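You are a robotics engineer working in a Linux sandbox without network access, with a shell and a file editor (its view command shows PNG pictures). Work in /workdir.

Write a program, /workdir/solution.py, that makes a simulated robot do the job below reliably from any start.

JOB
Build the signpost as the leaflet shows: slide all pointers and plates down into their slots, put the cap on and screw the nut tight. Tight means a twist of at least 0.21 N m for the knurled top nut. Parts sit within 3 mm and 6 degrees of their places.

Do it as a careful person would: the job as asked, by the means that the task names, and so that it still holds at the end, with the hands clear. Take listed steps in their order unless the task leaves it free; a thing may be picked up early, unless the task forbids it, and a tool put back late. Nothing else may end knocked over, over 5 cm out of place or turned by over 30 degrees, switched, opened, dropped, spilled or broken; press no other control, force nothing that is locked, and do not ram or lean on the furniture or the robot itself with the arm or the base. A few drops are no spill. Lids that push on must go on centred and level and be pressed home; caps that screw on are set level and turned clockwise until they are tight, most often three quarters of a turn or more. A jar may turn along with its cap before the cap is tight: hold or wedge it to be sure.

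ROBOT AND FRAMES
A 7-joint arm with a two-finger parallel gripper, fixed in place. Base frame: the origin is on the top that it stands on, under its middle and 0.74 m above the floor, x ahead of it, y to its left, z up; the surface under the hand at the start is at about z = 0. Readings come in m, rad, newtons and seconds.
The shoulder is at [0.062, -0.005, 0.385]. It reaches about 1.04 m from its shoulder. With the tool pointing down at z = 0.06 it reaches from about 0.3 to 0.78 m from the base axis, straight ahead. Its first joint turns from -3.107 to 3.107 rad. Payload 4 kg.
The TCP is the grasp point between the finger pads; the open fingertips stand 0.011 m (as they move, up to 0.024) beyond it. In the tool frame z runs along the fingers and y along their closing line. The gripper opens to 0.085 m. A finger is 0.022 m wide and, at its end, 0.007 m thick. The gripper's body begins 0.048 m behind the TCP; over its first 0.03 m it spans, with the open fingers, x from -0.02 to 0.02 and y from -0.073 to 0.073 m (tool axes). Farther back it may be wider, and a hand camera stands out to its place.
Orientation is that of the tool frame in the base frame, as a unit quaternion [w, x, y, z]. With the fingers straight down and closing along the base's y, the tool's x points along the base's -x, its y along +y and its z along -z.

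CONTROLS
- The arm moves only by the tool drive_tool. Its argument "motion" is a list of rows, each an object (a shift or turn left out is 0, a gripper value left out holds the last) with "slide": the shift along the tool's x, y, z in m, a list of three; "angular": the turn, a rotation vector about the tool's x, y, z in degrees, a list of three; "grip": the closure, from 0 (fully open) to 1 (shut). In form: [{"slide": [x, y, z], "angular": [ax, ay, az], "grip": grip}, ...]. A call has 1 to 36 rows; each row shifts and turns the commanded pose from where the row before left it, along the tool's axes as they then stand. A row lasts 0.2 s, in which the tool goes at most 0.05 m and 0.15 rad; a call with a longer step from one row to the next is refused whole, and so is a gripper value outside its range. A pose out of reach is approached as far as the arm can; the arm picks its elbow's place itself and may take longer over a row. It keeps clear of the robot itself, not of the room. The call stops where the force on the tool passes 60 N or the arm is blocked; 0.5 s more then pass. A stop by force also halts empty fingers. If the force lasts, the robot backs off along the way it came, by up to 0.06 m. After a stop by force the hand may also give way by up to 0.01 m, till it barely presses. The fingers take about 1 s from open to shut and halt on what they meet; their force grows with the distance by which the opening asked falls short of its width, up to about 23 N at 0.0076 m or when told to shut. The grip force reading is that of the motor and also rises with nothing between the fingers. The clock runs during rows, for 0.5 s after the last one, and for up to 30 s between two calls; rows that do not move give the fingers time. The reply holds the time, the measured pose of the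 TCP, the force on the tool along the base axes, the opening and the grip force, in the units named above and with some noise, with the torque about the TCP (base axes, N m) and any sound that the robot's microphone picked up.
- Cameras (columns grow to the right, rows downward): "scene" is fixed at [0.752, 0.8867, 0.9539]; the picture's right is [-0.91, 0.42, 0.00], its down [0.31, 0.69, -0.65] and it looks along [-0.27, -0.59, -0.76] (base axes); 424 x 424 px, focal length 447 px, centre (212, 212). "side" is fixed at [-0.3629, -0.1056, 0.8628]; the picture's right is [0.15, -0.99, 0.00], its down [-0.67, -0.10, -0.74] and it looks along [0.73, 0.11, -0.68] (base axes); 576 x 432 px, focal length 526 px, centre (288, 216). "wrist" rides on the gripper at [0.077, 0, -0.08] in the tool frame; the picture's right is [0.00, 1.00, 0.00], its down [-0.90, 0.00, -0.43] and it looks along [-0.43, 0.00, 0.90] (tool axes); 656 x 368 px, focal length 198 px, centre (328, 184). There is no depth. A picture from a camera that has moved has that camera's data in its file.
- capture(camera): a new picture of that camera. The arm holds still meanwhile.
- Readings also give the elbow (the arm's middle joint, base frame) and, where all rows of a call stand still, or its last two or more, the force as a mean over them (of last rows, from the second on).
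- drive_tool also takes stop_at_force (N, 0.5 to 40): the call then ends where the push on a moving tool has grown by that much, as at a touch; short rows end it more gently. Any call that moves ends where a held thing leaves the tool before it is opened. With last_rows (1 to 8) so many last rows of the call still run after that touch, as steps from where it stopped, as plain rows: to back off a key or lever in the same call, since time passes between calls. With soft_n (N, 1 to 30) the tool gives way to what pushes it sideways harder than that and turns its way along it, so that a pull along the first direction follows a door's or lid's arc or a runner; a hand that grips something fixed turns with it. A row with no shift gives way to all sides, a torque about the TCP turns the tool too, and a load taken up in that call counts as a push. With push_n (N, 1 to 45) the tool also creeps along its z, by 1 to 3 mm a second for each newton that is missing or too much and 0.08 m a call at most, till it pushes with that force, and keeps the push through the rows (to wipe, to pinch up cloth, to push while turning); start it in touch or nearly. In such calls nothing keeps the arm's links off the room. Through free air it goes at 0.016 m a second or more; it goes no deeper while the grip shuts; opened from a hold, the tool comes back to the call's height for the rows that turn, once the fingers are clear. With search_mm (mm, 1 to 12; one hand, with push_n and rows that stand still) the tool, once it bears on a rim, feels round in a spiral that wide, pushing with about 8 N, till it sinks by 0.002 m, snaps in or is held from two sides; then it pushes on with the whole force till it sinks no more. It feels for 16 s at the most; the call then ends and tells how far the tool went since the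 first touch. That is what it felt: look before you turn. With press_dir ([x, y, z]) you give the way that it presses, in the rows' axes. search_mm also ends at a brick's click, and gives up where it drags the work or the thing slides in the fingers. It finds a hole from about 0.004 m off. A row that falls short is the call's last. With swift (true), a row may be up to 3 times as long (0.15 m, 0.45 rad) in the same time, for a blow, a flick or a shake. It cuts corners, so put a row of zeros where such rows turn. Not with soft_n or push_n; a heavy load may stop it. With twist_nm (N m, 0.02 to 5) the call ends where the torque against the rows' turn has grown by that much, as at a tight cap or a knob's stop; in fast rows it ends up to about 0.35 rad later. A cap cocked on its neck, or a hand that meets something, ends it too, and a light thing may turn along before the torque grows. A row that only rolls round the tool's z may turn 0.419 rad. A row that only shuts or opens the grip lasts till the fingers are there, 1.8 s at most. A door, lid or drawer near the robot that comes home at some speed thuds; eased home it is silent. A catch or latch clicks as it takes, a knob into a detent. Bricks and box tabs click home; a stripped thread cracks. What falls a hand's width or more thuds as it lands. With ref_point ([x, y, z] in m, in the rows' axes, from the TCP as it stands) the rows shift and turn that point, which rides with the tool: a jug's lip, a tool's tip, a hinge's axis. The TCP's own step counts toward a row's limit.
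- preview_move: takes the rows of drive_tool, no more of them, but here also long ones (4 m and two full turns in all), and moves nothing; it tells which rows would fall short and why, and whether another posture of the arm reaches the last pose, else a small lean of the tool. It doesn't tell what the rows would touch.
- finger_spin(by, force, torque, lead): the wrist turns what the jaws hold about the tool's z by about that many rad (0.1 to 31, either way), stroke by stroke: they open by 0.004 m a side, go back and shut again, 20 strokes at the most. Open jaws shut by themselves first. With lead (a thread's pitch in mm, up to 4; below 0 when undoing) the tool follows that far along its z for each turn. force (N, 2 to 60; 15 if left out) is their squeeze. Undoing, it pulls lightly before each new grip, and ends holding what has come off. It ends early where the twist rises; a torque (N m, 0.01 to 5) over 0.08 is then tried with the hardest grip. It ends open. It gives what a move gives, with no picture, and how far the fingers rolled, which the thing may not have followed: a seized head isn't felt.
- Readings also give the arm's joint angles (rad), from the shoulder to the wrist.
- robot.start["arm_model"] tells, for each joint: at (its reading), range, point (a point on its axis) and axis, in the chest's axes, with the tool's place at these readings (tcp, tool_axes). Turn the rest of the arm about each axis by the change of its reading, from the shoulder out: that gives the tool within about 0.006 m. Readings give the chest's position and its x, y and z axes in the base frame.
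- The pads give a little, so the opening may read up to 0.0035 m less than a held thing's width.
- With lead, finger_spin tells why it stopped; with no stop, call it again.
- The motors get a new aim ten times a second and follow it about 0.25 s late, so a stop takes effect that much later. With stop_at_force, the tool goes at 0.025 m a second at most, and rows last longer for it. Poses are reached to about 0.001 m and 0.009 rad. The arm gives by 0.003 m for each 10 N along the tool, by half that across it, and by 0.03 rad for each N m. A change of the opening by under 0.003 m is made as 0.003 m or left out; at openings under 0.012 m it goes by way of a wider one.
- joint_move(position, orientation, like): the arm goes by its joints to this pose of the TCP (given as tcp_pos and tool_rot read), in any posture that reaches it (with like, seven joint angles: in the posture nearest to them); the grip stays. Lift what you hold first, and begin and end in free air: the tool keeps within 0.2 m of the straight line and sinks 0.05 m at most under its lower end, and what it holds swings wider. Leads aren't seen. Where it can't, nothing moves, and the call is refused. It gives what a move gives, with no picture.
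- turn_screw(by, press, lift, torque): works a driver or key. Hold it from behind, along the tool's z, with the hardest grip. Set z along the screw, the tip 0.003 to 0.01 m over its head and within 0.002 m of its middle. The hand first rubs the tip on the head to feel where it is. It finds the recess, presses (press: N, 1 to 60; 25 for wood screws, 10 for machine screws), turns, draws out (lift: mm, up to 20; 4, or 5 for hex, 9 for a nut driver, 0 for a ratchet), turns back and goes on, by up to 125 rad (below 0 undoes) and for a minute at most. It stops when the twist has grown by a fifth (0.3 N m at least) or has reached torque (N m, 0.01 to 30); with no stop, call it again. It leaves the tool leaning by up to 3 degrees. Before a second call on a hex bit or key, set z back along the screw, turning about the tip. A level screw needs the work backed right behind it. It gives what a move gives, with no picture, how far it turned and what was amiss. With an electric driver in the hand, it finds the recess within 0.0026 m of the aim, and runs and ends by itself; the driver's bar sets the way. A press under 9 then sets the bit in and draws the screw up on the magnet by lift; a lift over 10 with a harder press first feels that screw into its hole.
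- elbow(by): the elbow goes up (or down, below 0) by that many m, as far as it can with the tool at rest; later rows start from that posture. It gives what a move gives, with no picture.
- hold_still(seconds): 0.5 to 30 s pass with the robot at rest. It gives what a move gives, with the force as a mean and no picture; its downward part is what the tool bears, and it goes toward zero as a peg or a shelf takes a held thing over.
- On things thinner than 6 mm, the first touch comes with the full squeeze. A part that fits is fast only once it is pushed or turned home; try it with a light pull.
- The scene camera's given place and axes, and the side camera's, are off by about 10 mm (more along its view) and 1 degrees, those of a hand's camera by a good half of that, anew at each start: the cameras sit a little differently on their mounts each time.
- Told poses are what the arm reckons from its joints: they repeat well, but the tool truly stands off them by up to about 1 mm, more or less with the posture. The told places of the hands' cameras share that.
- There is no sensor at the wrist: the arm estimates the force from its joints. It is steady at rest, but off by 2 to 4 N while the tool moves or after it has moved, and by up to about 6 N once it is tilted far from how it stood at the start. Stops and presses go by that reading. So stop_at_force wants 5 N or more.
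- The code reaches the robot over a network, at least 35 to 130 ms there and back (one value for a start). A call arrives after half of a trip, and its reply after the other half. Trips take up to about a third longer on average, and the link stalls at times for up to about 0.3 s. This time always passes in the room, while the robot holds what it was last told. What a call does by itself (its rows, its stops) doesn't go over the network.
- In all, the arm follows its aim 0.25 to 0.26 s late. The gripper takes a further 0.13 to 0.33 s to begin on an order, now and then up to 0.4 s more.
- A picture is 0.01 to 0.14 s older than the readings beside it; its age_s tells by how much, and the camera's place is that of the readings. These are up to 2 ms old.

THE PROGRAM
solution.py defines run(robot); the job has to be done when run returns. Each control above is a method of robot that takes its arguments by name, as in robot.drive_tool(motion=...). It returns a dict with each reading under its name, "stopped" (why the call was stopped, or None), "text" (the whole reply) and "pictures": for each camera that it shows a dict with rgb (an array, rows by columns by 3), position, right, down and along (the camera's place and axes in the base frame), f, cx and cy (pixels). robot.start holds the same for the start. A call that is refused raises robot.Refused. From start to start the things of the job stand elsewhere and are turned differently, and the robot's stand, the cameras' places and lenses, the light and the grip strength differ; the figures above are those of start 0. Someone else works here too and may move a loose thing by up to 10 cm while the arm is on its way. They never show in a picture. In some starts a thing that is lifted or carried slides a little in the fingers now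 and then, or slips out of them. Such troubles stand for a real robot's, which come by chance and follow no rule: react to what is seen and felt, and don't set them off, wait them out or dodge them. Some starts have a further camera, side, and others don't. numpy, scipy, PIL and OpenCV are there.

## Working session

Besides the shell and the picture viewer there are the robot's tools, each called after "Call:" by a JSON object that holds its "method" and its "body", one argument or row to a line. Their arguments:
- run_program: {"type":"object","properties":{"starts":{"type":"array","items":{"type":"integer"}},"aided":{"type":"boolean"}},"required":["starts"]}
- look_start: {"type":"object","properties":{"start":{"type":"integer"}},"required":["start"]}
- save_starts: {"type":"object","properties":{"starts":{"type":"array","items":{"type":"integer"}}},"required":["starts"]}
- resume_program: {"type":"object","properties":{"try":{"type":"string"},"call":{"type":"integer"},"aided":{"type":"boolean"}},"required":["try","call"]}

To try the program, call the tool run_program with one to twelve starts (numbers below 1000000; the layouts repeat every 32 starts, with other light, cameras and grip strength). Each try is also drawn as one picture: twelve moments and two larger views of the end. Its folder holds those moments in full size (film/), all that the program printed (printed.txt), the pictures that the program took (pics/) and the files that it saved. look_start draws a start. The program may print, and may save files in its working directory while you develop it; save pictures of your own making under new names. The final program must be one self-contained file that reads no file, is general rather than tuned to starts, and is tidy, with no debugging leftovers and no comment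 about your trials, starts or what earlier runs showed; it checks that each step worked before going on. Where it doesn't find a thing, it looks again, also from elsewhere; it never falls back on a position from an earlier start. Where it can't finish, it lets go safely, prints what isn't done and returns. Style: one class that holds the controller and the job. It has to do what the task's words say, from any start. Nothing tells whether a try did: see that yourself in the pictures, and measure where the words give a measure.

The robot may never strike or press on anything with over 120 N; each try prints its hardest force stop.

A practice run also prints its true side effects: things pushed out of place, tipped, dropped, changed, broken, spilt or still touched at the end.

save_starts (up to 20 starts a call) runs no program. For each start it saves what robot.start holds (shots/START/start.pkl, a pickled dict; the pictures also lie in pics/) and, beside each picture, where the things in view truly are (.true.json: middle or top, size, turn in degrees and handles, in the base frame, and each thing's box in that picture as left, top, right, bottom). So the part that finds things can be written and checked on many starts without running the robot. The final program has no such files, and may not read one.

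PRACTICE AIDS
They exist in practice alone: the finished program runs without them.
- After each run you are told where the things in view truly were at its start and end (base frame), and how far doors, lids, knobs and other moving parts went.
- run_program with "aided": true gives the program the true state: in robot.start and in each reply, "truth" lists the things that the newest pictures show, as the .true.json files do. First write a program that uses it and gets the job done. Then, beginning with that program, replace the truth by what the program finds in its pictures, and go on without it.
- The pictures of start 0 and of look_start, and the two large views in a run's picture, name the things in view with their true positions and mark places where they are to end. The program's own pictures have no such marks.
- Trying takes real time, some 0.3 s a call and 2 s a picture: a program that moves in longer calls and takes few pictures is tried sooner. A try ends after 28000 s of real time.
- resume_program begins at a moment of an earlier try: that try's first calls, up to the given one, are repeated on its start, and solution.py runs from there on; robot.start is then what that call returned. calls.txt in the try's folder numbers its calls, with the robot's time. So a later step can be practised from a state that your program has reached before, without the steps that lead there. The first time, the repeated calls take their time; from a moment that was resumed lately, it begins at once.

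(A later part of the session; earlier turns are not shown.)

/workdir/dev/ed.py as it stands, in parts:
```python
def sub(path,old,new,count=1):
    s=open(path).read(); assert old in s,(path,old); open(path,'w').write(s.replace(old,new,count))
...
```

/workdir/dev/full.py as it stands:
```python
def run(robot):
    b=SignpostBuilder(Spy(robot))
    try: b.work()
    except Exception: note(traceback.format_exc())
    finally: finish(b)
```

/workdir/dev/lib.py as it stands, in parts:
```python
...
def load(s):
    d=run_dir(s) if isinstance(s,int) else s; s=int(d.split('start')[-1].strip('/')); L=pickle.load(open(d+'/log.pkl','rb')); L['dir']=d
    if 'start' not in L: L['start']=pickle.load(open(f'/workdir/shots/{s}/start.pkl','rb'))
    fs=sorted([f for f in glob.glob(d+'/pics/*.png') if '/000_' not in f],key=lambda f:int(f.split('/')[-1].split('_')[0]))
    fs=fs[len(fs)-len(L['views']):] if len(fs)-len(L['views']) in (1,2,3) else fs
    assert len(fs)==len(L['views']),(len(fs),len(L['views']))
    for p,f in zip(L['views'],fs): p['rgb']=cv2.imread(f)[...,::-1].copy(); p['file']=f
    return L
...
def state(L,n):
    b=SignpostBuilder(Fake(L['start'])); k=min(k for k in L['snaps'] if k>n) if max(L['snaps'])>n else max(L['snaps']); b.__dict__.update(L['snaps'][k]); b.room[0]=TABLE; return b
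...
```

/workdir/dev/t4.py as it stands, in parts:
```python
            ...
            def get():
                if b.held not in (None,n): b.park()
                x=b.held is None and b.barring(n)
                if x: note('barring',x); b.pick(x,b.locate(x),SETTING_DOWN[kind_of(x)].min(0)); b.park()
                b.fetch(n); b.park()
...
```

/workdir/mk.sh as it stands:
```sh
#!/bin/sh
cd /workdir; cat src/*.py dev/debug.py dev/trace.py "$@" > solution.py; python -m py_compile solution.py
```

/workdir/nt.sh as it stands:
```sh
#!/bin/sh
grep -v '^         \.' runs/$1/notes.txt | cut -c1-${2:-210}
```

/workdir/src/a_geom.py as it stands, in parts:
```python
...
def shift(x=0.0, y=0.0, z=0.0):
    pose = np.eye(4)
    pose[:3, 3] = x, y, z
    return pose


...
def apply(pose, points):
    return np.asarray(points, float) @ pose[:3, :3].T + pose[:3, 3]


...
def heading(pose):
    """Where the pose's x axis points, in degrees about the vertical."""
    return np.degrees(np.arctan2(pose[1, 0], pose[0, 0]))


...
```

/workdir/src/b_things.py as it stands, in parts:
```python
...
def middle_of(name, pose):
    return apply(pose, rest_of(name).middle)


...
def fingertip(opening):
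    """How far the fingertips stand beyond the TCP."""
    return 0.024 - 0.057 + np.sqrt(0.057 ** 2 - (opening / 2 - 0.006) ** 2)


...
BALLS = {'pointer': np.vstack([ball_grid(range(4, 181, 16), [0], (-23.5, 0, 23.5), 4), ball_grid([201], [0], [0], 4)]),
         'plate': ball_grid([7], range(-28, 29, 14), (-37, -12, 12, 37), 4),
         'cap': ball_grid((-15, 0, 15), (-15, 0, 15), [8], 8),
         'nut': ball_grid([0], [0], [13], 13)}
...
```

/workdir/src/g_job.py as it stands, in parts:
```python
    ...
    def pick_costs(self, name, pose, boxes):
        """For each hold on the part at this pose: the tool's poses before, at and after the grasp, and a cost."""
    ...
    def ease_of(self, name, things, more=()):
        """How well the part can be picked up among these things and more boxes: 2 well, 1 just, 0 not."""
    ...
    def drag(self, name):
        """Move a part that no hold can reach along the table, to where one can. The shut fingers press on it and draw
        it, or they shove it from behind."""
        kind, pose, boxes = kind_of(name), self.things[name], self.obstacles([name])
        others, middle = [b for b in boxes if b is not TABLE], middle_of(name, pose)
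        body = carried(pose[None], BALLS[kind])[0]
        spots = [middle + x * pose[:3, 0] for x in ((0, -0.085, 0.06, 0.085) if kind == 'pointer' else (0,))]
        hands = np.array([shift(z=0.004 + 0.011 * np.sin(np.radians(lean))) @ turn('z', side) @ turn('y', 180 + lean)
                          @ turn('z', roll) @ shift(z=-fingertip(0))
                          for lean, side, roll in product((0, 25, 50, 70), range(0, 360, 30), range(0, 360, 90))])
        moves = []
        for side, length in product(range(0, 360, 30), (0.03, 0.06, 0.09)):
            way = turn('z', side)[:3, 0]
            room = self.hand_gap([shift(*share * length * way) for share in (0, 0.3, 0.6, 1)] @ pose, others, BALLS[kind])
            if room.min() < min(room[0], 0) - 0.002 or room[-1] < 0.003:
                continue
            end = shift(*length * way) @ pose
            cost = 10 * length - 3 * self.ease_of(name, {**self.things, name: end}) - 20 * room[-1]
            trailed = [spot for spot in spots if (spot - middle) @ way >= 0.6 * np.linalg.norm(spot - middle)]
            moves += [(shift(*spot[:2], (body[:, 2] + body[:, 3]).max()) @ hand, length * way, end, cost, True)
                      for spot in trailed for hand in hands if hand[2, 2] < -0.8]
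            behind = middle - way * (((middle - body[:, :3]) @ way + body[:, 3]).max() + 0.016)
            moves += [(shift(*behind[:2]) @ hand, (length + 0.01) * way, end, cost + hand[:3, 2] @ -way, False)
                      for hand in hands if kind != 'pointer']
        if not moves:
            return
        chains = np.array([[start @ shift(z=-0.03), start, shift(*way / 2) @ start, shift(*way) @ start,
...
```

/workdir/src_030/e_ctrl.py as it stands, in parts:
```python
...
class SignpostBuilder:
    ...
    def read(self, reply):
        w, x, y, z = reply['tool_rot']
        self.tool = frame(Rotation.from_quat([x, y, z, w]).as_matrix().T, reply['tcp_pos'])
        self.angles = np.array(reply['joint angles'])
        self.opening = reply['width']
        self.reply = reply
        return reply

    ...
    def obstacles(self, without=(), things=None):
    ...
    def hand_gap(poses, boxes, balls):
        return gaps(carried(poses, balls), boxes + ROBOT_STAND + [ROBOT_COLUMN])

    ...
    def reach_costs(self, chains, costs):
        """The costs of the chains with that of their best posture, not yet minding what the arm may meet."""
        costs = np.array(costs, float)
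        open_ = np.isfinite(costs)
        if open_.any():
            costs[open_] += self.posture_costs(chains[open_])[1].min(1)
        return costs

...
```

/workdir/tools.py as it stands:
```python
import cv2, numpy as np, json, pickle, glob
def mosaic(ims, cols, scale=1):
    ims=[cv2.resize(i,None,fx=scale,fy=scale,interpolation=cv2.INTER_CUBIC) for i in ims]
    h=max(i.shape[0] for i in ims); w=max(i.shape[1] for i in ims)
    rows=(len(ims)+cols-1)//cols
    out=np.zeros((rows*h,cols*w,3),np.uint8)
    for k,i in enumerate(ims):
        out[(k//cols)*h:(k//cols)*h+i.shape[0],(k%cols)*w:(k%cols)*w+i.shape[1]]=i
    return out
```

```bash
cd /workdir && export OMP_NUM_THREADS=1 OPENBLAS_NUM_THREADS=1 && cat > tmp/n3.py <<'E'
exec(open('/workdir/dev/lib.py').read())
L=pickle.load(open('/workdir/runs/032_start54/log.pkl','rb'))
for name,pairs in (('knurled top nut',[(522,528),(537,544),(550,557),(563,570),(576,576)]),('snowflake plate',[(690,696),(701,706),(711,718),(723,728),(733,739),(744,750),(755,762),(767,773),(778,778)])):
  for a,c in pairs:
    P=state(L,a).things[name]; print(a,name[:5],(middle_of(name,P)*1e3).round(),'x',P[:3,0].round(1),'z',P[:3,2].round(1))
    for k in range(max(a+1,c-3),c+1):
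        s=L['snaps'].get(k+1) or L['snaps'].get(k+2); print('     ',k,(apply(s['tool'],[0,0,fingertip(0)])*1e3).round(),s['tool'][:3,2].round(2),s['tool'][:3,0].round(2))
E
python tmp/n3.py
```

```text
522 knurl [252. 335.  12.] x [-0.9  0.4 -0. ] z [-0.  0.  1.]
      525 [200. 335.  32.] [ 0.77 -0.   -0.64] [-0.64  0.   -0.77]
      526 [223. 335.  13.] [ 0.76 -0.01 -0.64] [-0.64  0.   -0.76]
      527 [263. 335.  13.] [ 0.77 -0.01 -0.64] [-0.64  0.   -0.77]
      528 [239. 335.  33.] [ 0.76 -0.   -0.65] [-0.65  0.   -0.76]
537 knurl [283. 333.  11.] x [-0.9  0.4 -0. ] z [-0.  0.  1.]
      541 [283. 334.  34.] [-0.42  0.   -0.91] [ 0.91  0.   -0.42]
      542 [284. 333.  28.] [-0.42  0.   -0.91] [ 0.91  0.   -0.42]
      543 [292. 307.  15.] [-0.42  0.   -0.91] [ 0.91  0.   -0.42]
      544 [304. 308.  43.] [-0.42  0.   -0.91] [ 0.91  0.   -0.42]
550 knurl [283. 333.  12.] x [-0.9  0.5 -0. ] z [0. 0. 1.]
      554 [283. 334.  35.] [-0.42 -0.   -0.91] [ 0.91 -0.   -0.42]
      555 [284. 334.  28.] [-0.42 -0.   -0.91] [ 0.91 -0.   -0.42]
      556 [296. 307.  21.] [-0.42 -0.   -0.91] [ 0.91 -0.   -0.42]
      557 [309. 308.  48.] [-0.42  0.   -0.91] [ 0.91 -0.   -0.42]
563 knurl [286. 325.   8.] x [-0.9  0.4  0. ] z [ 0. -0.  1.]
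      567 [286. 326.  31.] [-0.42  0.   -0.91] [ 0.91  0.   -0.42]
      568 [287. 326.  28.] [-0.42  0.   -0.91] [ 0.91  0.   -0.42]
      569 [297. 299.  19.] [-0.42  0.   -0.91] [ 0.91  0.   -0.42]
      570 [310. 299.  47.] [-0.42  0.   -0.91] [ 0.91  0.   -0.42]
576 knurl [288. 321.   9.] x [-0.8  0.5 -0. ] z [-0.  0.  1.]
690 snowf [431. 740.   6.] x [-0.  0.  1.] z [1.  0.1 0. ]
      693 [431. 740.  20.] [ 0.21  0.37 -0.91] [-0.86  0.5   0.  ]
      694 [432. 741.  15.] [ 0.21  0.37 -0.91] [-0.86  0.5   0.  ]
      695 [510. 700.  14.] [ 0.21  0.37 -0.9 ] [-0.87  0.5   0.  ]
      696 [504. 687.  36.] [ 0.21  0.37 -0.91] [-0.86  0.5   0.  ]
701 snowf [509. 697.   6.] x [-0. -0.  1.] z [1.  0.1 0. ]
      703 [441. 723.  35.] [ 0.37  0.21 -0.91] [-0.5   0.87 -0.  ]
      704 [452. 730.  10.] [ 0.37  0.21 -0.91] [-0.5   0.87 -0.  ]
      705 [487. 710.   9.] [ 0.37  0.21 -0.91] [-0.5   0.87 -0.  ]
      706 [475. 704.  37.] [ 0.37  0.21 -0.91] [-0.5   0.87 -0.  ]
711 snowf [537. 687.   5.] x [-0.  0.  1.] z [ 1.  -0.1  0. ]
      715 [538. 687.  21.] [ 0.21  0.37 -0.91] [ 0.86 -0.5  -0.  ]
      716 [538. 688.  15.] [ 0.22  0.37 -0.9 ] [ 0.86 -0.5  -0.  ]
      717 [526. 667.  14.] [ 0.22  0.38 -0.9 ] [ 0.86 -0.5   0.  ]
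      718 [518. 652.  35.] [ 0.21  0.37 -0.91] [ 0.86 -0.5  -0.  ]
723 snowf [523. 663.   6.] x [0. 0. 1.] z [ 1.  -0.1 -0. ]
      725 [455. 689.  37.] [ 0.37  0.21 -0.91] [-0.5   0.87 -0.  ]
      726 [467. 695.   9.] [ 0.37  0.21 -0.91] [-0.5   0.87 -0.  ]
      727 [501. 676.   9.] [ 0.37  0.21 -0.91] [-0.5   0.87 -0.  ]
      728 [491. 670.  36.] [ 0.37  0.21 -0.91] [-0.5   0.87 -0.  ]
733 snowf [551. 652.   6.] x [-0.  0.  1.] z [ 1.  -0.2  0. ]
      736 [551. 653.  21.] [-0.    0.42 -0.91] [ 1.  0. -0.]
      737 [552. 653.  14.] [-0.    0.42 -0.91] [1. 0. 0.]
      738 [551. 627.   8.] [-0.    0.43 -0.9 ] [1.   0.01 0.  ]
      739 [551. 613.  32.] [ 0.    0.43 -0.9 ] [ 1. -0. -0.]
744 snowf [551. 652.   6.] x [-0.  0.  1.] z [ 1.  -0.2  0. ]
      747 [551. 651.  20.] [ 0.36  0.21 -0.91] [-0.5   0.87 -0.  ]
      748 [551. 652.  15.] [ 0.37  0.21 -0.91] [-0.5   0.87  0.  ]
      749 [531. 642.  14.] [ 0.37  0.22 -0.9 ] [-0.5   0.87  0.01]
      750 [516. 631.  33.] [ 0.37  0.21 -0.91] [-0.5   0.87  0.  ]
755 snowf [528. 639.   5.] x [-0. -0.  1.] z [ 1.  -0.2  0. ]
      759 [462. 665.  36.] [ 0.36  0.21 -0.91] [-0.5   0.86 -0.  ]
      760 [473. 671.   8.] [ 0.36  0.21 -0.91] [-0.5   0.86 -0.  ]
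      761 [507. 651.   9.] [ 0.36  0.21 -0.91] [-0.5   0.86 -0.  ]
      762 [495. 644.  36.] [ 0.36  0.21 -0.91] [-0.5   0.86 -0.  ]
767 snowf [556. 626.   6.] x [-0.  0.  1.] z [ 1.  -0.2  0. ]
      770 [555. 626.  21.] [ 0.    0.42 -0.91] [ 1. -0.  0.]
      771 [557. 627.  14.] [ 0.    0.42 -0.91] [ 1. -0.  0.]
      772 [533. 616.  14.] [ 0.01  0.43 -0.9 ] [ 1.   -0.    0.01]
      773 [530. 601.  35.] [ 0.    0.42 -0.91] [ 1. -0. -0.]
778 snowf [531. 615.   6.] x [-0. -0.  1.] z [ 1.  -0.2  0. ]
```

```bash
cd /workdir && export OMP_NUM_THREADS=1 OPENBLAS_NUM_THREADS=1 && python - <<'E'
exec(open('dev/ed.py').read())
sub('src/g_job.py','''        spots = [middle + x * pose[:3, 0] for x in ((0, -0.085, 0.06, 0.085) if kind == 'pointer' else (0,))]
''','''        spots = [middle + x * pose[:3, 0] for x in {'pointer': (0, -0.085, 0.06, 0.085), 'nut': ()}.get(kind, [0])]
''')
sub('src/g_job.py','''            room = self.hand_gap([shift(*share * length * way) for share in (0, 0.3, 0.6, 1)] @ pose, others, BALLS[kind])
            if room.min() < min(room[0], 0) - 0.002 or room[-1] < 0.003:
                continue
            end = shift(*length * way) @ pose
            cost = 10 * length - 3 * self.ease_of(name, {**self.things, name: end}) - 20 * room[-1]
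''','''            path = np.array([shift(*share * length * way) @ pose for share in (0, 0.3, 0.6, 1)])
            room, end = self.hand_gap(path, others, BALLS[kind]), path[-1]
            if room.min() < min(room[0], 0) - 0.002 or room[-1] < 0.003:
                continue
            remote = max(0, abs(np.linalg.norm(middle + length * way) - 0.52) - 0.15)
            cost = 10 * length + 40 * remote - 20 * room[-1] - 3 * self.ease_of(name, {**self.things, name: end})
''')
E
awk 'length>120{print FILENAME": "FNR}' src/*.py; rm -rf src_033; cp -r src src_033; (python dev/plan1.py 'range(0,32,2)' > tmp/a.txt 2>&1 &) ; timeout 570 python dev/plan1.py 'range(1,32,2)' > tmp/b.txt 2>&1; sleep 5; cat tmp/a.txt tmp/b.txt | cut -c1-250 | grep '!!'; cat tmp/a.txt tmp/b.txt | wc -l
```

```text
18
```

```bash
cd /workdir; pgrep -af plan1; cat tmp/a.txt tmp/b.txt | cut -c1-150 | awk '{print $1,$2, ($0 ~ /!!/ ? "FAIL" : "ok")}' | tr '\n' ';'; diff -r src src_033 && echo same; ./mk.sh dev/full.py && echo built
```

```text
0 55s ok;2 63s ok;4 50s ok;6 75s ok;8 54s ok;10 45s ok;12 43s ok;14 70s ok;16 72s ok;18 58s ok;20 56s ok;22 58s ok;24 62s ok;1 72s ok;3 63s ok;5 62s ok;7 66s ok;9 52s ok;11 48s ok;15 46s ok;17 66s ok;19 73s ok;same
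built
```

Call:
{"method": "run_program", "body": {
  "starts": [64,58,65,34,67,36,37,41,44,45,88,94],
  "aided": true
}}

```text
start 64: the program ran to its end; ended at 1227 s after 562 calls; force stops 0; side effects: none; picture: runs/033_start64/film.png
truly, at the start (base frame, m): yellow pointer middle [0.629, 0.472, 0.028], turned 58.0 degrees; pink pointer middle [0.64, 0.182, 0.028], turned -153.0 degrees; brown pointer middle [0.802, 0.343, 0.04], turned 46.0 degrees; blue pointer middle [0.414, -0.085, 0.028], turned 130.0 degrees; red pointer middle [0.348, 0.219, 0.028], turned 56.0 degrees; green pointer middle [0.19, -0.236, 0.028], turned 133.0 degrees; snowflake plate middle [0.497, 0.251, 0.051], turned 135.0 degrees; house name plate middle [0.56, 0.315, 0.051], turned 135.0 degrees; post cap middle [0.222, 0.199, 0.008], turned -7.0 degrees; knurled top nut middle [0.306, -0.249, 0.013], turned -120.0 degrees; plate stand middle [0.529, 0.283, 0.013], turned -135.0 degrees
truly, at the end (base frame, m): yellow pointer middle [0.603, 0.194, 0.186], turned 45.0 degrees; pink pointer middle [0.604, 0.193, 0.131], turned 45.0 degrees; brown pointer middle [0.604, 0.194, 0.076], turned 45.0 degrees; blue pointer middle [0.443, 0.033, 0.186], turned -135.0 degrees; red pointer middle [0.443, 0.032, 0.131], turned -135.0 degrees; green pointer middle [0.443, 0.033, 0.076], turned -135.0 degrees; snowflake plate middle [0.511, 0.126, 0.091], turned 135.0 degrees; house name plate middle [0.511, 0.125, 0.174], turned 135.0 degrees; post cap middle [0.524, 0.113, 0.225], turned -135.0 degrees; knurled top nut middle [0.523, 0.113, 0.246], turned -143.0 degrees; plate stand middle [0.529, 0.283, 0.013], turned -135.0 degrees
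Setback: the post cap has been moved.

start 58: the program ran to its end; ended at 1551 s after 746 calls; force stops 0; side effects: none; picture: runs/033_start58/film.png
truly, at the start (base frame, m): yellow pointer middle [0.235, 0.302, 0.04], turned -170.0 degrees; pink pointer middle [0.509, 0.126, 0.028], turned -9.0 degrees; brown pointer middle [0.311, 0.397, 0.04], turned -10.0 degrees; blue pointer middle [0.597, 0.312, 0.032], turned -161.0 degrees; red pointer middle [0.871, 0.154, 0.028], turned -40.0 degrees; green pointer middle [0.89, 0.343, 0.04], turned -6.0 degrees; snowflake plate middle [0.411, 0.22, 0.051], turned -80.0 degrees; house name plate middle [0.322, 0.205, 0.051], turned -80.0 degrees; post cap middle [0.672, 0.217, 0.008], turned 55.0 degrees; knurled top nut middle [0.861, 0.421, 0.013], turned -163.0 degrees; pointer stand middle [0.237, 0.358, 0.014], turned 10.0 degrees; plate stand middle [0.367, 0.212, 0.013], turned 10.0 degrees
truly, at the end (base frame, m): yellow pointer middle [0.386, 0.34, 0.186], turned 180.0 degrees; pink pointer middle [0.386, 0.339, 0.131], turned 180.0 degrees; brown pointer middle [0.386, 0.34, 0.076], turned 180.0 degrees; blue pointer middle [0.614, 0.339, 0.186], turned 0.0 degrees; red pointer middle [0.614, 0.34, 0.131], turned 0.0 degrees; green pointer middle [0.614, 0.34, 0.076], turned 0.0 degrees; snowflake plate middle [0.5, 0.323, 0.091], turned -90.0 degrees; house name plate middle [0.5, 0.323, 0.174], turned -90.0 degrees; post cap middle [0.5, 0.339, 0.225], turned 90.0 degrees; knurled top nut middle [0.933, 0.404, 0.013], turned -162.0 degrees; pointer stand middle [0.872, 0.29, 0.014], turned -6.0 degrees; leaflet middle [0.913, 0.59, 0.133], turned 4.0 degrees
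Setback: the knurled top nut has been moved.
Setback: no hold on the knurled top nut was in reach.
Setback: no clear way for the arm.
Setback: no clear way for the arm.
Setback: no clear way for the arm.
Setback: no clear way for the arm.
Setback: no clear way for the arm.
Setback: no clear way for the arm.
Setback: no clear way for the arm.
Setback: no clear way for the arm.
Setback: no clear way for the arm.
Setback: no clear way for the arm.
Setback: no clear way for the arm.
Setback: no clear way for the arm.
Setback: no clear way for the arm.
Setback: no clear way for the arm.
Setback: no clear way for the arm.
Setback: no clear way for the arm.
Setback: no clear way for the arm.
Setback: no clear way for the arm.
Setback: no clear way for the arm.
Setback: no clear way for the arm.
Not done: knurled top nut

start 65: the program ran to its end; ended at 1147 s after 547 calls; force stops 0; side effects: none; picture: runs/033_start65/film.png
truly, at the start (base frame, m): yellow pointer middle [0.153, 0.233, 0.033], turned -93.0 degrees; pink pointer middle [0.06, 0.44, 0.04], turned -166.0 degrees; brown pointer middle [0.073, 0.387, 0.04], turned -166.0 degrees; blue pointer middle [0.767, 0.285, 0.04], turned -150.0 degrees; red pointer middle [0.746, 0.156, 0.028], turned -164.0 degrees; green pointer middle [0.765, 0.442, 0.028], turned 13.0 degrees; snowflake plate middle [0.376, 0.349, 0.051], turned -69.0 degrees; house name plate middle [0.292, 0.317, 0.051], turned -69.0 degrees; post cap middle [0.523, 0.224, 0.008], turned 108.0 degrees; knurled top nut middle [0.429, 0.233, 0.013], turned 101.0 degrees; plate stand middle [0.334, 0.333, 0.013], turned 21.0 degrees
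truly, at the end (base frame, m): yellow pointer middle [0.386, 0.34, 0.186], turned 180.0 degrees; pink pointer middle [0.386, 0.34, 0.131], turned 180.0 degrees; brown pointer middle [0.386, 0.34, 0.076], turned 180.0 degrees; blue pointer middle [0.614, 0.34, 0.186], turned 0.0 degrees; red pointer middle [0.614, 0.34, 0.131], turned 0.0 degrees; green pointer middle [0.614, 0.34, 0.076], turned 0.0 degrees; snowflake plate middle [0.5, 0.322, 0.091], turned -91.0 degrees; house name plate middle [0.5, 0.323, 0.174], turned -90.0 degrees; post cap middle [0.501, 0.34, 0.225], turned 90.0 degrees; knurled top nut middle [0.5, 0.34, 0.246], turned 127.0 degrees; plate stand middle [0.334, 0.333, 0.013], turned 21.0 degrees; leaflet middle [0.741, 0.605, 0.133], turned -3.0 degrees

start 34: the program ran to its end; ended at 1170 s after 565 calls; force stops 0; side effects: none; picture: runs/033_start34/film.png
truly, at the start (base frame, m): yellow pointer middle [0.407, 0.132, 0.028], turned 173.0 degrees; pink pointer middle [0.226, -0.003, 0.04], turned -73.0 degrees; brown pointer middle [0.219, 0.216, 0.028], turned 119.0 degrees; blue pointer middle [0.239, 0.606, 0.028], turned -165.0 degrees; red pointer middle [0.4, 0.774, 0.04], turned 89.0 degrees; green pointer middle [0.156, 0.763, 0.028], turned 59.0 degrees; snowflake plate middle [0.391, 0.317, 0.051], turned 12.0 degrees; house name plate middle [0.41, 0.229, 0.051], turned 12.0 degrees; post cap middle [0.226, 0.512, 0.008], turned -67.0 degrees; knurled top nut middle [0.408, 0.483, 0.013], turned -33.0 degrees
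truly, at the end (base frame, m): yellow pointer middle [0.261, 0.286, 0.186], turned -90.0 degrees; pink pointer middle [0.26, 0.286, 0.131], turned -90.0 degrees; brown pointer middle [0.26, 0.286, 0.076], turned -90.0 degrees; blue pointer middle [0.26, 0.514, 0.186], turned 90.0 degrees; red pointer middle [0.26, 0.514, 0.131], turned 90.0 degrees; green pointer middle [0.26, 0.514, 0.076], turned 90.0 degrees; snowflake plate middle [0.278, 0.4, 0.091], turned 0.0 degrees; house name plate middle [0.277, 0.4, 0.174], turned 0.0 degrees; post cap middle [0.261, 0.4, 0.225], turned -90.0 degrees; knurled top nut middle [0.26, 0.4, 0.246], turned 14.0 degrees; plate stand middle [0.401, 0.273, 0.013], turned 102.0 degrees

start 67: the program ran to its end; ended at 1712 s after 803 calls; force stops 0; side effects: none; picture: runs/033_start67/film.png
truly, at the start (base frame, m): yellow pointer middle [-0.015, 0.376, 0.01], turned -107.0 degrees; pink pointer middle [0.284, 0.183, 0.028], turned -19.0 degrees; brown pointer middle [0.18, 0.485, 0.005], turned 136.0 degrees; blue pointer middle [0.582, -0.277, 0.028], turned -50.0 degrees; red pointer middle [0.754, -0.176, 0.04], turned 73.0 degrees; green pointer middle [0.517, 0.007, 0.028], turned 44.0 degrees; snowflake plate middle [0.305, -0.022, 0.051], turned -130.0 degrees; house name plate middle [0.237, 0.036, 0.051], turned -130.0 degrees; post cap middle [0.401, -0.152, 0.008], turned -9.0 degrees; knurled top nut middle [0.449, 0.027, 0.013], turned -117.0 degrees; plate stand middle [0.271, 0.007, 0.013], turned -40.0 degrees
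truly, at the end (base frame, m): yellow pointer middle [0.301, 0.179, 0.186], turned 135.0 degrees; pink pointer middle [0.301, 0.18, 0.131], turned 135.0 degrees; brown pointer middle [0.302, 0.18, 0.076], turned 135.0 degrees; blue pointer middle [0.462, 0.018, 0.186], turned -45.0 degrees; red pointer middle [0.462, 0.019, 0.131], turned -45.0 degrees; green pointer middle [0.462, 0.018, 0.076], turned -45.0 degrees; snowflake plate middle [0.37, 0.087, 0.091], turned -135.0 degrees; house name plate middle [0.37, 0.086, 0.174], turned -135.0 degrees; post cap middle [0.382, 0.099, 0.225], turned -45.0 degrees; knurled top nut middle [0.382, 0.099, 0.245], turned -175.0 degrees; plate stand middle [0.271, 0.007, 0.013], turned -40.0 degrees; pointer stand middle [0.125, 0.374, 0.014], turned -49.0 degrees
Setback: the arm stopped: stopped in row 3: the held thing left the tool; the commanded pose is now the measured one.
Setback: the arm stopped: the held thing left the tool; the commanded pose is now the measured one.
Setback: the brown pointer would not go in.

start 36: the program ran to its end; ended at 1227 s after 561 calls; force stops 0; side effects: none; picture: runs/033_start36/film.png
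truly, at the start (base frame, m): yellow pointer middle [0.513, 0.065, 0.028], turned 134.0 degrees; pink pointer middle [0.312, 0.441, 0.034], turned 10.0 degrees; brown pointer middle [0.358, 0.029, 0.04], turned -96.0 degrees; blue pointer middle [0.267, 0.755, 0.04], turned 84.0 degrees; red pointer middle [0.424, 0.721, 0.028], turned 71.0 degrees; green pointer middle [0.313, 0.532, 0.028], turned -19.0 degrees; snowflake plate middle [0.447, 0.327, 0.051], turned 1.0 degrees; house name plate middle [0.448, 0.237, 0.051], turned 1.0 degrees; post cap middle [0.151, 0.322, 0.008], turned 108.0 degrees; knurled top nut middle [0.169, 0.589, 0.013], turned 156.0 degrees
truly, at the end (base frame, m): yellow pointer middle [0.26, 0.286, 0.186], turned -90.0 degrees; pink pointer middle [0.26, 0.286, 0.131], turned -90.0 degrees; brown pointer middle [0.26, 0.286, 0.076], turned -90.0 degrees; blue pointer middle [0.26, 0.514, 0.186], turned 90.0 degrees; red pointer middle [0.26, 0.514, 0.131], turned 90.0 degrees; green pointer middle [0.26, 0.514, 0.076], turned 90.0 degrees; snowflake plate middle [0.277, 0.4, 0.091], turned 0.0 degrees; house name plate middle [0.277, 0.4, 0.174], turned 0.0 degrees; post cap middle [0.26, 0.4, 0.225], turned 90.0 degrees; knurled top nut middle [0.26, 0.4, 0.246], turned 112.0 degrees; plate stand middle [0.448, 0.282, 0.013], turned 91.0 degrees

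start 37: the program ran to its end; ended at 1239 s after 585 calls; force stops 0; side effects: none; picture: runs/033_start37/film.png
truly, at the start (base frame, m): yellow pointer middle [0.287, -0.292, 0.04], turned 93.0 degrees; pink pointer middle [0.178, -0.228, 0.028], turned -90.0 degrees; brown pointer middle [0.309, 0.044, 0.031], turned 95.0 degrees; blue pointer middle [0.17, 0.518, 0.019], turned 138.0 degrees; red pointer middle [0.418, 0.516, 0.028], turned -101.0 degrees; green pointer middle [0.241, 0.37, 0.028], turned 7.0 degrees; snowflake plate middle [0.441, 0.097, 0.051], turned 19.0 degrees; house name plate middle [0.47, 0.012, 0.051], turned 19.0 degrees; post cap middle [0.287, 0.253, 0.008], turned -93.0 degrees; knurled top nut middle [0.212, 0.243, 0.013], turned -48.0 degrees
truly, at the end (base frame, m): yellow pointer middle [0.26, 0.036, 0.186], turned -90.0 degrees; pink pointer middle [0.26, 0.036, 0.131], turned -90.0 degrees; brown pointer middle [0.26, 0.036, 0.076], turned -90.0 degrees; blue pointer middle [0.26, 0.264, 0.186], turned 90.0 degrees; red pointer middle [0.26, 0.264, 0.131], turned 90.0 degrees; green pointer middle [0.26, 0.264, 0.076], turned 90.0 degrees; snowflake plate middle [0.277, 0.15, 0.091], turned -1.0 degrees; house name plate middle [0.277, 0.15, 0.174], turned 0.0 degrees; post cap middle [0.261, 0.15, 0.225], turned 180.0 degrees; knurled top nut middle [0.26, 0.15, 0.246], turned -65.0 degrees; plate stand middle [0.456, 0.055, 0.013], turned 109.0 degrees

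start 41: the program ran to its end; ended at 1470 s after 670 calls; force stops 0; side effects: none; picture: runs/033_start41/film.png
truly, at the start (base frame, m): yellow pointer middle [0.408, 0.684, 0.04], turned 73.0 degrees; pink pointer middle [0.523, 0.519, 0.028], turned 87.0 degrees; brown pointer middle [0.181, 0.644, 0.028], turned 78.0 degrees; blue pointer middle [0.226, -0.143, 0.005], turned -93.0 degrees; red pointer middle [0.328, 0.202, 0.028], turned 13.0 degrees; green pointer middle [0.346, -0.092, 0.04], turned -72.0 degrees; snowflake plate middle [0.232, 0.341, 0.051], turned 172.0 degrees; house name plate middle [0.245, 0.43, 0.051], turned 172.0 degrees; post cap middle [0.4, 0.083, 0.008], turned 161.0 degrees; knurled top nut middle [0.169, 0.116, 0.013], turned -143.0 degrees
truly, at the end (base frame, m): yellow pointer middle [0.339, 0.414, 0.186], turned 90.0 degrees; pink pointer middle [0.34, 0.414, 0.131], turned 90.0 degrees; brown pointer middle [0.339, 0.414, 0.076], turned 90.0 degrees; blue pointer middle [0.34, 0.186, 0.186], turned -90.0 degrees; red pointer middle [0.34, 0.186, 0.131], turned -90.0 degrees; green pointer middle [0.34, 0.186, 0.076], turned -90.0 degrees; snowflake plate middle [0.323, 0.301, 0.091], turned -179.0 degrees; house name plate middle [0.323, 0.301, 0.174], turned 180.0 degrees; post cap middle [0.34, 0.3, 0.225], turned -180.0 degrees; knurled top nut middle [0.34, 0.3, 0.246], turned 118.0 degrees; plate stand middle [0.238, 0.385, 0.013], turned -98.0 degrees
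Setback: the arm stopped: stopped in row 6: the held thing left the tool; the commanded pose is now the measured one.
Setback: the arm stopped: the held thing left the tool; the commanded pose is now the measured one.
Setback: the arm stopped: the held thing left the tool; the commanded pose is now the measured one.

start 44: the program ran to its end; ended at 1562 s after 772 calls; force stops 0; side effects: none; picture: runs/033_start44/film.png
truly, at the start (base frame, m): yellow pointer middle [0.219, -0.232, 0.04], turned -97.0 degrees; pink pointer middle [0.434, -0.228, 0.028], turned -84.0 degrees; brown pointer middle [0.165, -0.225, 0.04], turned -97.0 degrees; blue pointer middle [0.473, 0.522, 0.005], turned 147.0 degrees; red pointer middle [0.234, 0.281, 0.028], turned -104.0 degrees; green pointer middle [0.486, 0.245, 0.028], turned -18.0 degrees; snowflake plate middle [0.439, 0.078, 0.051], turned 4.0 degrees; house name plate middle [0.446, -0.011, 0.051], turned 4.0 degrees; post cap middle [0.341, 0.023, 0.008], turned 76.0 degrees; knurled top nut middle [0.395, 0.342, 0.013], turned -31.0 degrees
truly, at the end (base frame, m): yellow pointer middle [0.26, 0.036, 0.186], turned -90.0 degrees; pink pointer middle [0.26, 0.036, 0.131], turned -90.0 degrees; brown pointer middle [0.26, 0.036, 0.076], turned -90.0 degrees; blue pointer middle [0.26, 0.264, 0.186], turned 90.0 degrees; red pointer middle [0.26, 0.264, 0.131], turned 90.0 degrees; green pointer middle [0.26, 0.264, 0.076], turned 90.0 degrees; snowflake plate middle [0.278, 0.15, 0.091], turned 0.0 degrees; house name plate middle [0.277, 0.15, 0.174], turned 0.0 degrees; post cap middle [0.261, 0.15, 0.225], turned 90.0 degrees; knurled top nut middle [0.26, 0.15, 0.246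], turned -25.0 degrees; plate stand middle [0.442, 0.033, 0.013], turned 94.0 degrees
Setback: the arm stopped: the held thing left the tool; the commanded pose is now the measured one.
Setback: the blue pointer would not go in.
Setback: the arm stopped: the held thing left the tool; the commanded pose is now the measured one.
Setback: the post cap has been moved.
Setback: no hold on the post cap was in reach.

start 45: the program ran to its end; ended at 1159 s after 547 calls; force stops 0; side effects: none; picture: runs/033_start45/film.png
truly, at the start (base frame, m): yellow pointer middle [0.335, 0.271, 0.032], turned -175.0 degrees; pink pointer middle [0.241, 0.434, 0.03], turned 75.0 degrees; brown pointer middle [0.336, -0.15, 0.04], turned 115.0 degrees; blue pointer middle [0.158, 0.646, 0.028], turned 107.0 degrees; red pointer middle [0.447, 0.638, 0.035], turned -150.0 degrees; green pointer middle [0.285, 0.794, 0.037], turned 100.0 degrees; snowflake plate middle [0.437, 0.196, 0.051], turned -20.0 degrees; house name plate middle [0.406, 0.112, 0.051], turned -20.0 degrees; post cap middle [0.377, 0.505, 0.008], turned -88.0 degrees; knurled top nut middle [0.456, 0.37, 0.013], turned 134.0 degrees
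truly, at the end (base frame, m): yellow pointer middle [0.261, 0.186, 0.186], turned -90.0 degrees; pink pointer middle [0.26, 0.186, 0.131], turned -90.0 degrees; brown pointer middle [0.26, 0.186, 0.076], turned -90.0 degrees; blue pointer middle [0.26, 0.414, 0.186], turned 90.0 degrees; red pointer middle [0.26, 0.414, 0.131], turned 90.0 degrees; green pointer middle [0.26, 0.414, 0.076], turned 90.0 degrees; snowflake plate middle [0.277, 0.3, 0.091], turned 0.0 degrees; house name plate middle [0.277, 0.3, 0.174], turned 0.0 degrees; post cap middle [0.261, 0.3, 0.225], turned -90.0 degrees; knurled top nut middle [0.26, 0.3, 0.246], turned 139.0 degrees; plate stand middle [0.421, 0.154, 0.013], turned 70.0 degrees
Setback: the arm stopped: stopped in row 6: the held thing left the tool; the commanded pose is now the measured one.

start 88: the program ran to its end; ended at 1328 s after 658 calls; force stops 0; side effects: none; picture: runs/033_start88/film.png
truly, at the start (base frame, m): yellow pointer middle [0.464, -0.151, 0.005], turned 32.0 degrees; pink pointer middle [0.253, -0.078, 0.04], turned -98.0 degrees; brown pointer middle [0.445, 0.167, 0.028], turned 100.0 degrees; blue pointer middle [0.248, 0.402, 0.031], turned -107.0 degrees; red pointer middle [0.402, 0.701, 0.028], turned -104.0 degrees; green pointer middle [0.218, 0.665, 0.04], turned 159.0 degrees; snowflake plate middle [0.367, 0.188, 0.051], turned 4.0 degrees; house name plate middle [0.373, 0.099, 0.051], turned 4.0 degrees; post cap middle [0.469, 0.418, 0.008], turned -166.0 degrees; knurled top nut middle [0.213, 0.193, 0.013], turned 122.0 degrees
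truly, at the end (base frame, m): yellow pointer middle [0.26, 0.186, 0.186], turned -90.0 degrees; pink pointer middle [0.26, 0.186, 0.131], turned -90.0 degrees; brown pointer middle [0.26, 0.186, 0.076], turned -90.0 degrees; blue pointer middle [0.26, 0.414, 0.186], turned 90.0 degrees; red pointer middle [0.26, 0.414, 0.131], turned 90.0 degrees; green pointer middle [0.26, 0.414, 0.076], turned 90.0 degrees; snowflake plate middle [0.277, 0.3, 0.091], turned 0.0 degrees; house name plate middle [0.277, 0.3, 0.174], turned 0.0 degrees; post cap middle [0.26, 0.3, 0.225], turned 180.0 degrees; knurled top nut middle [0.26, 0.3, 0.246], turned 111.0 degrees; plate stand middle [0.37, 0.144, 0.013], turned 94.0 degrees
Setback: the arm stopped: stopped in row 2: the held thing left the tool; the commanded pose is now the measured one.
Setback: the knurled top nut has been moved.

start 94: the program ran to its end; ended at 1117 s after 524 calls; force stops 0; side effects: none; picture: runs/033_start94/film.png
truly, at the start (base frame, m): yellow pointer middle [0.431, -0.141, 0.033], turned -2.0 degrees; pink pointer middle [0.378, 0.252, 0.028], turned 126.0 degrees; brown pointer middle [0.264, -0.188, 0.04], turned -87.0 degrees; blue pointer middle [0.309, 0.578, 0.04], turned 84.0 degrees; red pointer middle [0.155, 0.45, 0.028], turned -66.0 degrees; green pointer middle [0.217, 0.219, 0.034], turned -100.0 degrees; snowflake plate middle [0.418, 0.109, 0.051], turned 8.0 degrees; house name plate middle [0.431, 0.02, 0.051], turned 8.0 degrees; post cap middle [0.549, 0.475, 0.008], turned -139.0 degrees; knurled top nut middle [0.343, 0.074, 0.013], turned -160.0 degrees
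truly, at the end (base frame, m): yellow pointer middle [0.26, 0.086, 0.186], turned -90.0 degrees; pink pointer middle [0.26, 0.086, 0.131], turned -90.0 degrees; brown pointer middle [0.26, 0.086, 0.076], turned -90.0 degrees; blue pointer middle [0.26, 0.314, 0.186], turned 90.0 degrees; red pointer middle [0.26, 0.314, 0.131], turned 90.0 degrees; green pointer middle [0.26, 0.314, 0.076], turned 90.0 degrees; snowflake plate middle [0.277, 0.2, 0.091], turned 0.0 degrees; house name plate middle [0.277, 0.2, 0.174], turned 0.0 degrees; post cap middle [0.26, 0.2, 0.225], turned 180.0 degrees; knurled top nut middle [0.26, 0.2, 0.246], turned -101.0 degrees; plate stand middle [0.425, 0.065, 0.013], turned 98.0 degrees
Setback: the arm stopped: the held thing left the tool; the commanded pose is now the measured one.
Setback: the arm stopped: the held thing left the tool; the commanded pose is now the measured one.
Setback: the arm stopped: the held thing left the tool; the commanded pose is now the measured one.
```

```bash
cd /workdir; ./nt.sh 033_start58 170 | sed -n '/height post cap/,$p' | head -30; ./nt.sh 033_start67 170 | grep -B12 -A3 "would not go" ; ./nt.sh 033_start44 170 | grep -B9 -A2 "would not go";  ./nt.sh 033_start44 170 | grep -A12 "cap has been"
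```

```text
[1024|2004] 552 height post cap 0.0 d[0 1 0] yaw-0 tilt0/0
[1043|2029] 560 locate knurled top nut d[ 0 -1  0] yaw-0 tilt0/0 0.86 
[1052|2043] 561 SETBACK no clear way for the arm @ build fetch pick drag go_to_best
[1068|2072] 568 locate knurled top nut d[ 0 -1  0] yaw0 tilt0/0 0.82 
[1076|2088] 569 SETBACK no clear way for the arm @ build fetch pick drag go_to_best
[1096|2120] 578 locate knurled top nut d[ 0 -1  0] yaw0 tilt0/0 0.82 
[1104|2137] 579 SETBACK no clear way for the arm @ build fetch pick drag go_to_best
[1123|2170] 588 locate knurled top nut d[ 0  0 -1] yaw-0 tilt0/0 0.83 
[1131|2186] 589 SETBACK no clear way for the arm @ build fetch pick drag go_to_best
[1150|2217] 598 locate knurled top nut d[ 0 -1  0] yaw-0 tilt0/0 0.83 
[1158|2231] 599 SETBACK no clear way for the arm @ build fetch pick drag go_to_best
[1177|2263] 608 locate knurled top nut d[ 0  0 -1] yaw0 tilt0/0 0.82 
[1184|2276] 609 SETBACK no clear way for the arm @ build fetch pick drag go_to_best
[1203|2309] 618 locate knurled top nut d[ 0 -1  0] yaw0 tilt0/0 0.82 
[1211|2324] 619 SETBACK no clear way for the arm @ build fetch pick drag go_to_best
[1230|2355] 628 locate knurled top nut d[-1 -2 -5] yaw0 tilt180/0 0.84 
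[1237|2368] 629 SETBACK no clear way for the arm @ build fetch pick drag go_to_best
[1257|2401] 638 locate knurled top nut d[ 0  0 -1] yaw0 tilt0/0 0.86 
[1265|2416] 639 SETBACK no clear way for the arm @ build fetch pick drag go_to_best
[1280|2443] 646 locate knurled top nut d[ 0 -1 -1] yaw-0 tilt0/0 0.83 
[1289|2459] 647 SETBACK no clear way for the arm @ build fetch pick drag go_to_best
[1308|2490] 656 locate knurled top nut d[ 0 -1  0] yaw-0 tilt0/0 0.81 
[1316|2504] 657 SETBACK no clear way for the arm @ build fetch pick drag go_to_best
[1334|2535] 666 locate knurled top nut d[-1 -2 -4] yaw-0 tilt180/0 0.82 
[1341|2548] 667 SETBACK no clear way for the arm @ build fetch pick drag go_to_best
[1361|2579] 676 locate knurled top nut d[ 0 -1  0] yaw-0 tilt0/0 0.85 
[1369|2594] 677 SETBACK no clear way for the arm @ build fetch pick drag go_to_best
[1385|2620] 684 locate knurled top nut d[ 0 -1  0] yaw-0 tilt0/0 0.82 
[1393|2634] 685 SETBACK no clear way for the arm @ build fetch pick drag go_to_best
[1411|2663] 694 locate knurled top nut d[ 0 -1  0] yaw0 tilt0/0 0.83 
[ 656|1376] 266 locate brown pointer d[ 2  0 -1] yaw-117 tilt90/90 0.8 0.80/0.60
[ 660|1384] 267   explored 4
[ 686|1415] 277  picked (x55 z19 l30) last [0.74, 2, None]
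[ 701|1445] 285  gauge (x55 z19 l30) w 0.004 [-1.4  0.  -0.3 -0.   0.3 -0. ] d[0 0 2] yaw0 tilt0/2 m 0.68
[ 720|1484] 305   steps 16 sight [ 0.4 -0.4] [ 0.6 -0.5] [ 0.6 -0.7]
[ 722|1488] call 306 drive_tool STOPPED stopped in row 7: the force on the tool changed by as much as was asked; the commanded pose now lies on the row's line, as far alo
[ 729|1503] 313  gauge (x55 z19 l30) w 0.004 [-1.4  0.  -0.2 -0.   0.7 -0. ] d[0 1 1] yaw0 tilt0/2 m 0.67
[ 744|1534] 331   steps 14 sight [ 0.5 -0.5] [ 0.6 -0.4] [ 0.6 -0.5]
[ 747|1539] call 332 drive_tool STOPPED stopped in row 9: the force on the tool changed by as much as was asked; the commanded pose now lies on the row's line, as far alo
[ 760|1573] 340  gauge (x55 z19 l30) w 0.004 [-2.9  0.   1.  -0.   5.  -0. ] d[ 0  0 -1] yaw-0 tilt4/4 m 0.62
[ 768|1588] 345  let go
[ 768|1588] 345  parked
[ 768|1588] 345 SETBACK the brown pointer would not go in @ build fit_in
[ 789|1623] 352 locate brown pointer d[ 2  0 -1] yaw0 tilt0/0 0.8 0.82/0.61
[ 805|1644] 359  picked (x42 z19 l-0) last [0.3, 1, 0.54]
[ 812|1665] 366  gauge (x42 z19 l-0) w 0.004 [-1.   0.1 -0.7  0.  -0.   0. ] d[0 0 0] yaw0 tilt0/0 m 0.86
[ 702|1446] 345  gauge (x42 z19 l40) w 0.0041 [-0.4  0.1  2.3 -0.   0.7  0. ] d[0 1 2] yaw-0 tilt1/2 m 0.75
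[ 712|1469] 359   steps 10 sight [-0.1 -0. ] [-0.1  0.1] [ 0.1 -0.1]
[ 715|1474] call 360 drive_tool STOPPED stopped in row 9: the force on the tool changed by as much as was asked; the commanded pose now lies on the row's line, as far alo
[ 722|1491] 367  gauge (x42 z19 l40) w 0.0041 [-0.3  0.   2.1  0.   0.2  0.1] d[0 1 2] yaw0 tilt0/1 m 0.71
[ 731|1511] 380   steps 9 sight [-0.2 -0.1] [ 0.2 -0.1] [0.2 0.1]
[ 733|1514] call 381 drive_tool STOPPED stopped in row 8: the force on the tool changed by as much as was asked; the commanded pose now lies on the row's line, as far alo
[ 746|1545] 389  gauge (x42 z19 l40) w 0.0041 [-1.3  0.   4.4  0.   1.6  0.1] d[ 0  0 -2] yaw-0 tilt1/2 m 0.78
[ 754|1559] 394  let go
[ 754|1559] 394  parked
[ 754|1559] 394 SETBACK the blue pointer would not go in @ build fit_in
[ 774|1590] 400 locate blue pointer d[-1  0 -1] yaw0 tilt0/0 0.69 0.72/0.53
[ 797|1622] 408  picked (x42 z19 l10) last [0.88, 1, 0.83]
[1156|2287] 633 SETBACK the post cap has been moved @ build fetch pick
[1192|2337] 647 locate post cap d[0 0 0] yaw0 tilt0/0 0.88 
[1212|2371] call 652 drive_tool STOPPED stopped in row 4: the force on the tool changed by as much as was asked; the commanded pose now lies on the row's line, as far alo
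[1217|2382] 654 DRAGGED post cap [0.36  0.103 0.   ]
[1217|2382] 654 SETBACK no hold on the post cap was in reach @ build fetch pick
[1231|2408] 660 locate post cap d[0 1 0] yaw0 tilt1/0 0.9 
[1246|2429] 667  picked (x0 z27 l0) last [0.81, 1, 0.82]
[1255|2453] 675  gauge (x0 z27 l0) w 0.0451 [-1.  -0.   0.2  0.   0.4 -0. ] d[-1  0  0] yaw-0 tilt0/1 m 0.55
[1270|2488] 697   steps 18 sight [0.1 0.2] [ 0.1 -0. ] [ 0. -0.]
[1274|2494] 700  let go
[1277|2499] 702 height post cap -1 d[-1  0  0] yaw-0 tilt0/0
[1292|2522] 708 locate knurled top nut d[-1  0  0] yaw-0 tilt0/0 0.84 
[1305|2541] 715  picked (x0 z26 l-0) last [0.76, 1, 0.73]
```

```bash
cd /workdir && export OMP_NUM_THREADS=1 OPENBLAS_NUM_THREADS=1 && ./nt.sh 033_start58 170 | grep -i "nut\|in the way" | head -12; cat > tmp/n4.py <<'E'
exec(open('/workdir/dev/lib.py').read())
L=pickle.load(open('/workdir/runs/033_start58/log.pkl','rb')); b=state(L,560); name='knurled top nut'
print(b.post[:3,3],heading(b.post))
for n,P in b.things.items(): print(n,middle_of(n,P).round(3),round(heading(P)))
ch,c=b.pick_costs(name,b.things[name],b.obstacles([name])); rc=b.reach_costs(ch,np.zeros(len(c)))
print(np.isfinite(c).sum(),np.isfinite(rc).sum(),np.isfinite(c+rc).sum())
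for k in np.flatnonzero(np.isfinite(rc)): print(k,ch[k,1,:3,2].round(2),ch[k,1,:3,0].round(2),c[k].round(1),rc[k].round(1))
print(b.arm.upper,b.arm.fore,b.arm.hand,b.arm.shoulder,b.arm.limits)
E
python tmp/n4.py
```

```text
[  89| 386] 29 in the way of green pointer : blue pointer
[ 354| 842] 168 in the way of red pointer : knurled top nut
[ 376| 869] 176 locate knurled top nut d[0 0 0] yaw0 tilt0/0 0.88 
[ 389| 884] 180 SETBACK the knurled top nut has been moved @ build make_way pick
[ 391| 896] 181 in the way of red pointer : knurled top nut
[ 420| 939] 191 locate knurled top nut d[ 0 -1  0] yaw0 tilt0/0 0.84 
[ 447| 986] 198 DRAGGED knurled top nut [0.95  0.413 0.   ]
[ 447| 986] 198 SETBACK no hold on the knurled top nut was in reach @ build make_way pick
[1043|2029] 560 locate knurled top nut d[ 0 -1  0] yaw-0 tilt0/0 0.86 
[1068|2072] 568 locate knurled top nut d[ 0 -1  0] yaw0 tilt0/0 0.82 
[1096|2120] 578 locate knurled top nut d[ 0 -1  0] yaw0 tilt0/0 0.82 
[1123|2170] 588 locate knurled top nut d[ 0  0 -1] yaw-0 tilt0/0 0.83 
[0.50041645 0.33961549 0.        ] -0.39375908083408045
leaflet [0.915 0.594 0.   ] 4
green pointer [0.614 0.339 0.078] 0
red pointer [0.614 0.339 0.132] 0
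pink pointer [0.387 0.34  0.132] 180
blue pointer [0.614 0.339 0.188] 0
yellow pointer [0.387 0.34  0.188] 180
snowflake plate [0.5   0.323 0.091] -90
house name plate [0.5   0.323 0.174] -90
plate stand [0.366 0.212 0.   ] 9
brown pointer [0.387 0.34  0.078] 180
post cap [0.5   0.34  0.225] 90
knurled top nut [0.933 0.403 0.012] 26
first rack [ 0.238  0.36  -0.   ] -170
second rack [0.872 0.288 0.   ] 173
133 6 0
0 [ 0.78  0.39 -0.5 ] [-0.45 -0.22 -0.87] inf 0.7
1 [ 0.78  0.39 -0.5 ] [0.45 0.22 0.87] inf 0.7
36 [ 0.65  0.57 -0.5 ] [-0.37 -0.33 -0.87] inf 0.3
37 [ 0.65  0.57 -0.5 ] [0.37 0.33 0.87] inf 0.3
250 [ 0.85  0.17 -0.5 ] [0.49 0.1  0.87] inf 0.2
251 [ 0.85  0.17 -0.5 ] [-0.49 -0.1  -0.87] inf 0.2
0.4208061923709115 0.3143883210443523 0.3095000438700195 [ 0.0602   -0.000024  0.3848  ] [[-3.05433  3.05433]
 [-2.19911  2.19911]
 [-3.05433  3.05433]
 [ 0.03491  2.53073]
 [-3.05433  3.05433]
 [-2.04204  2.04204]
 [-3.05433  3.05433]]
```

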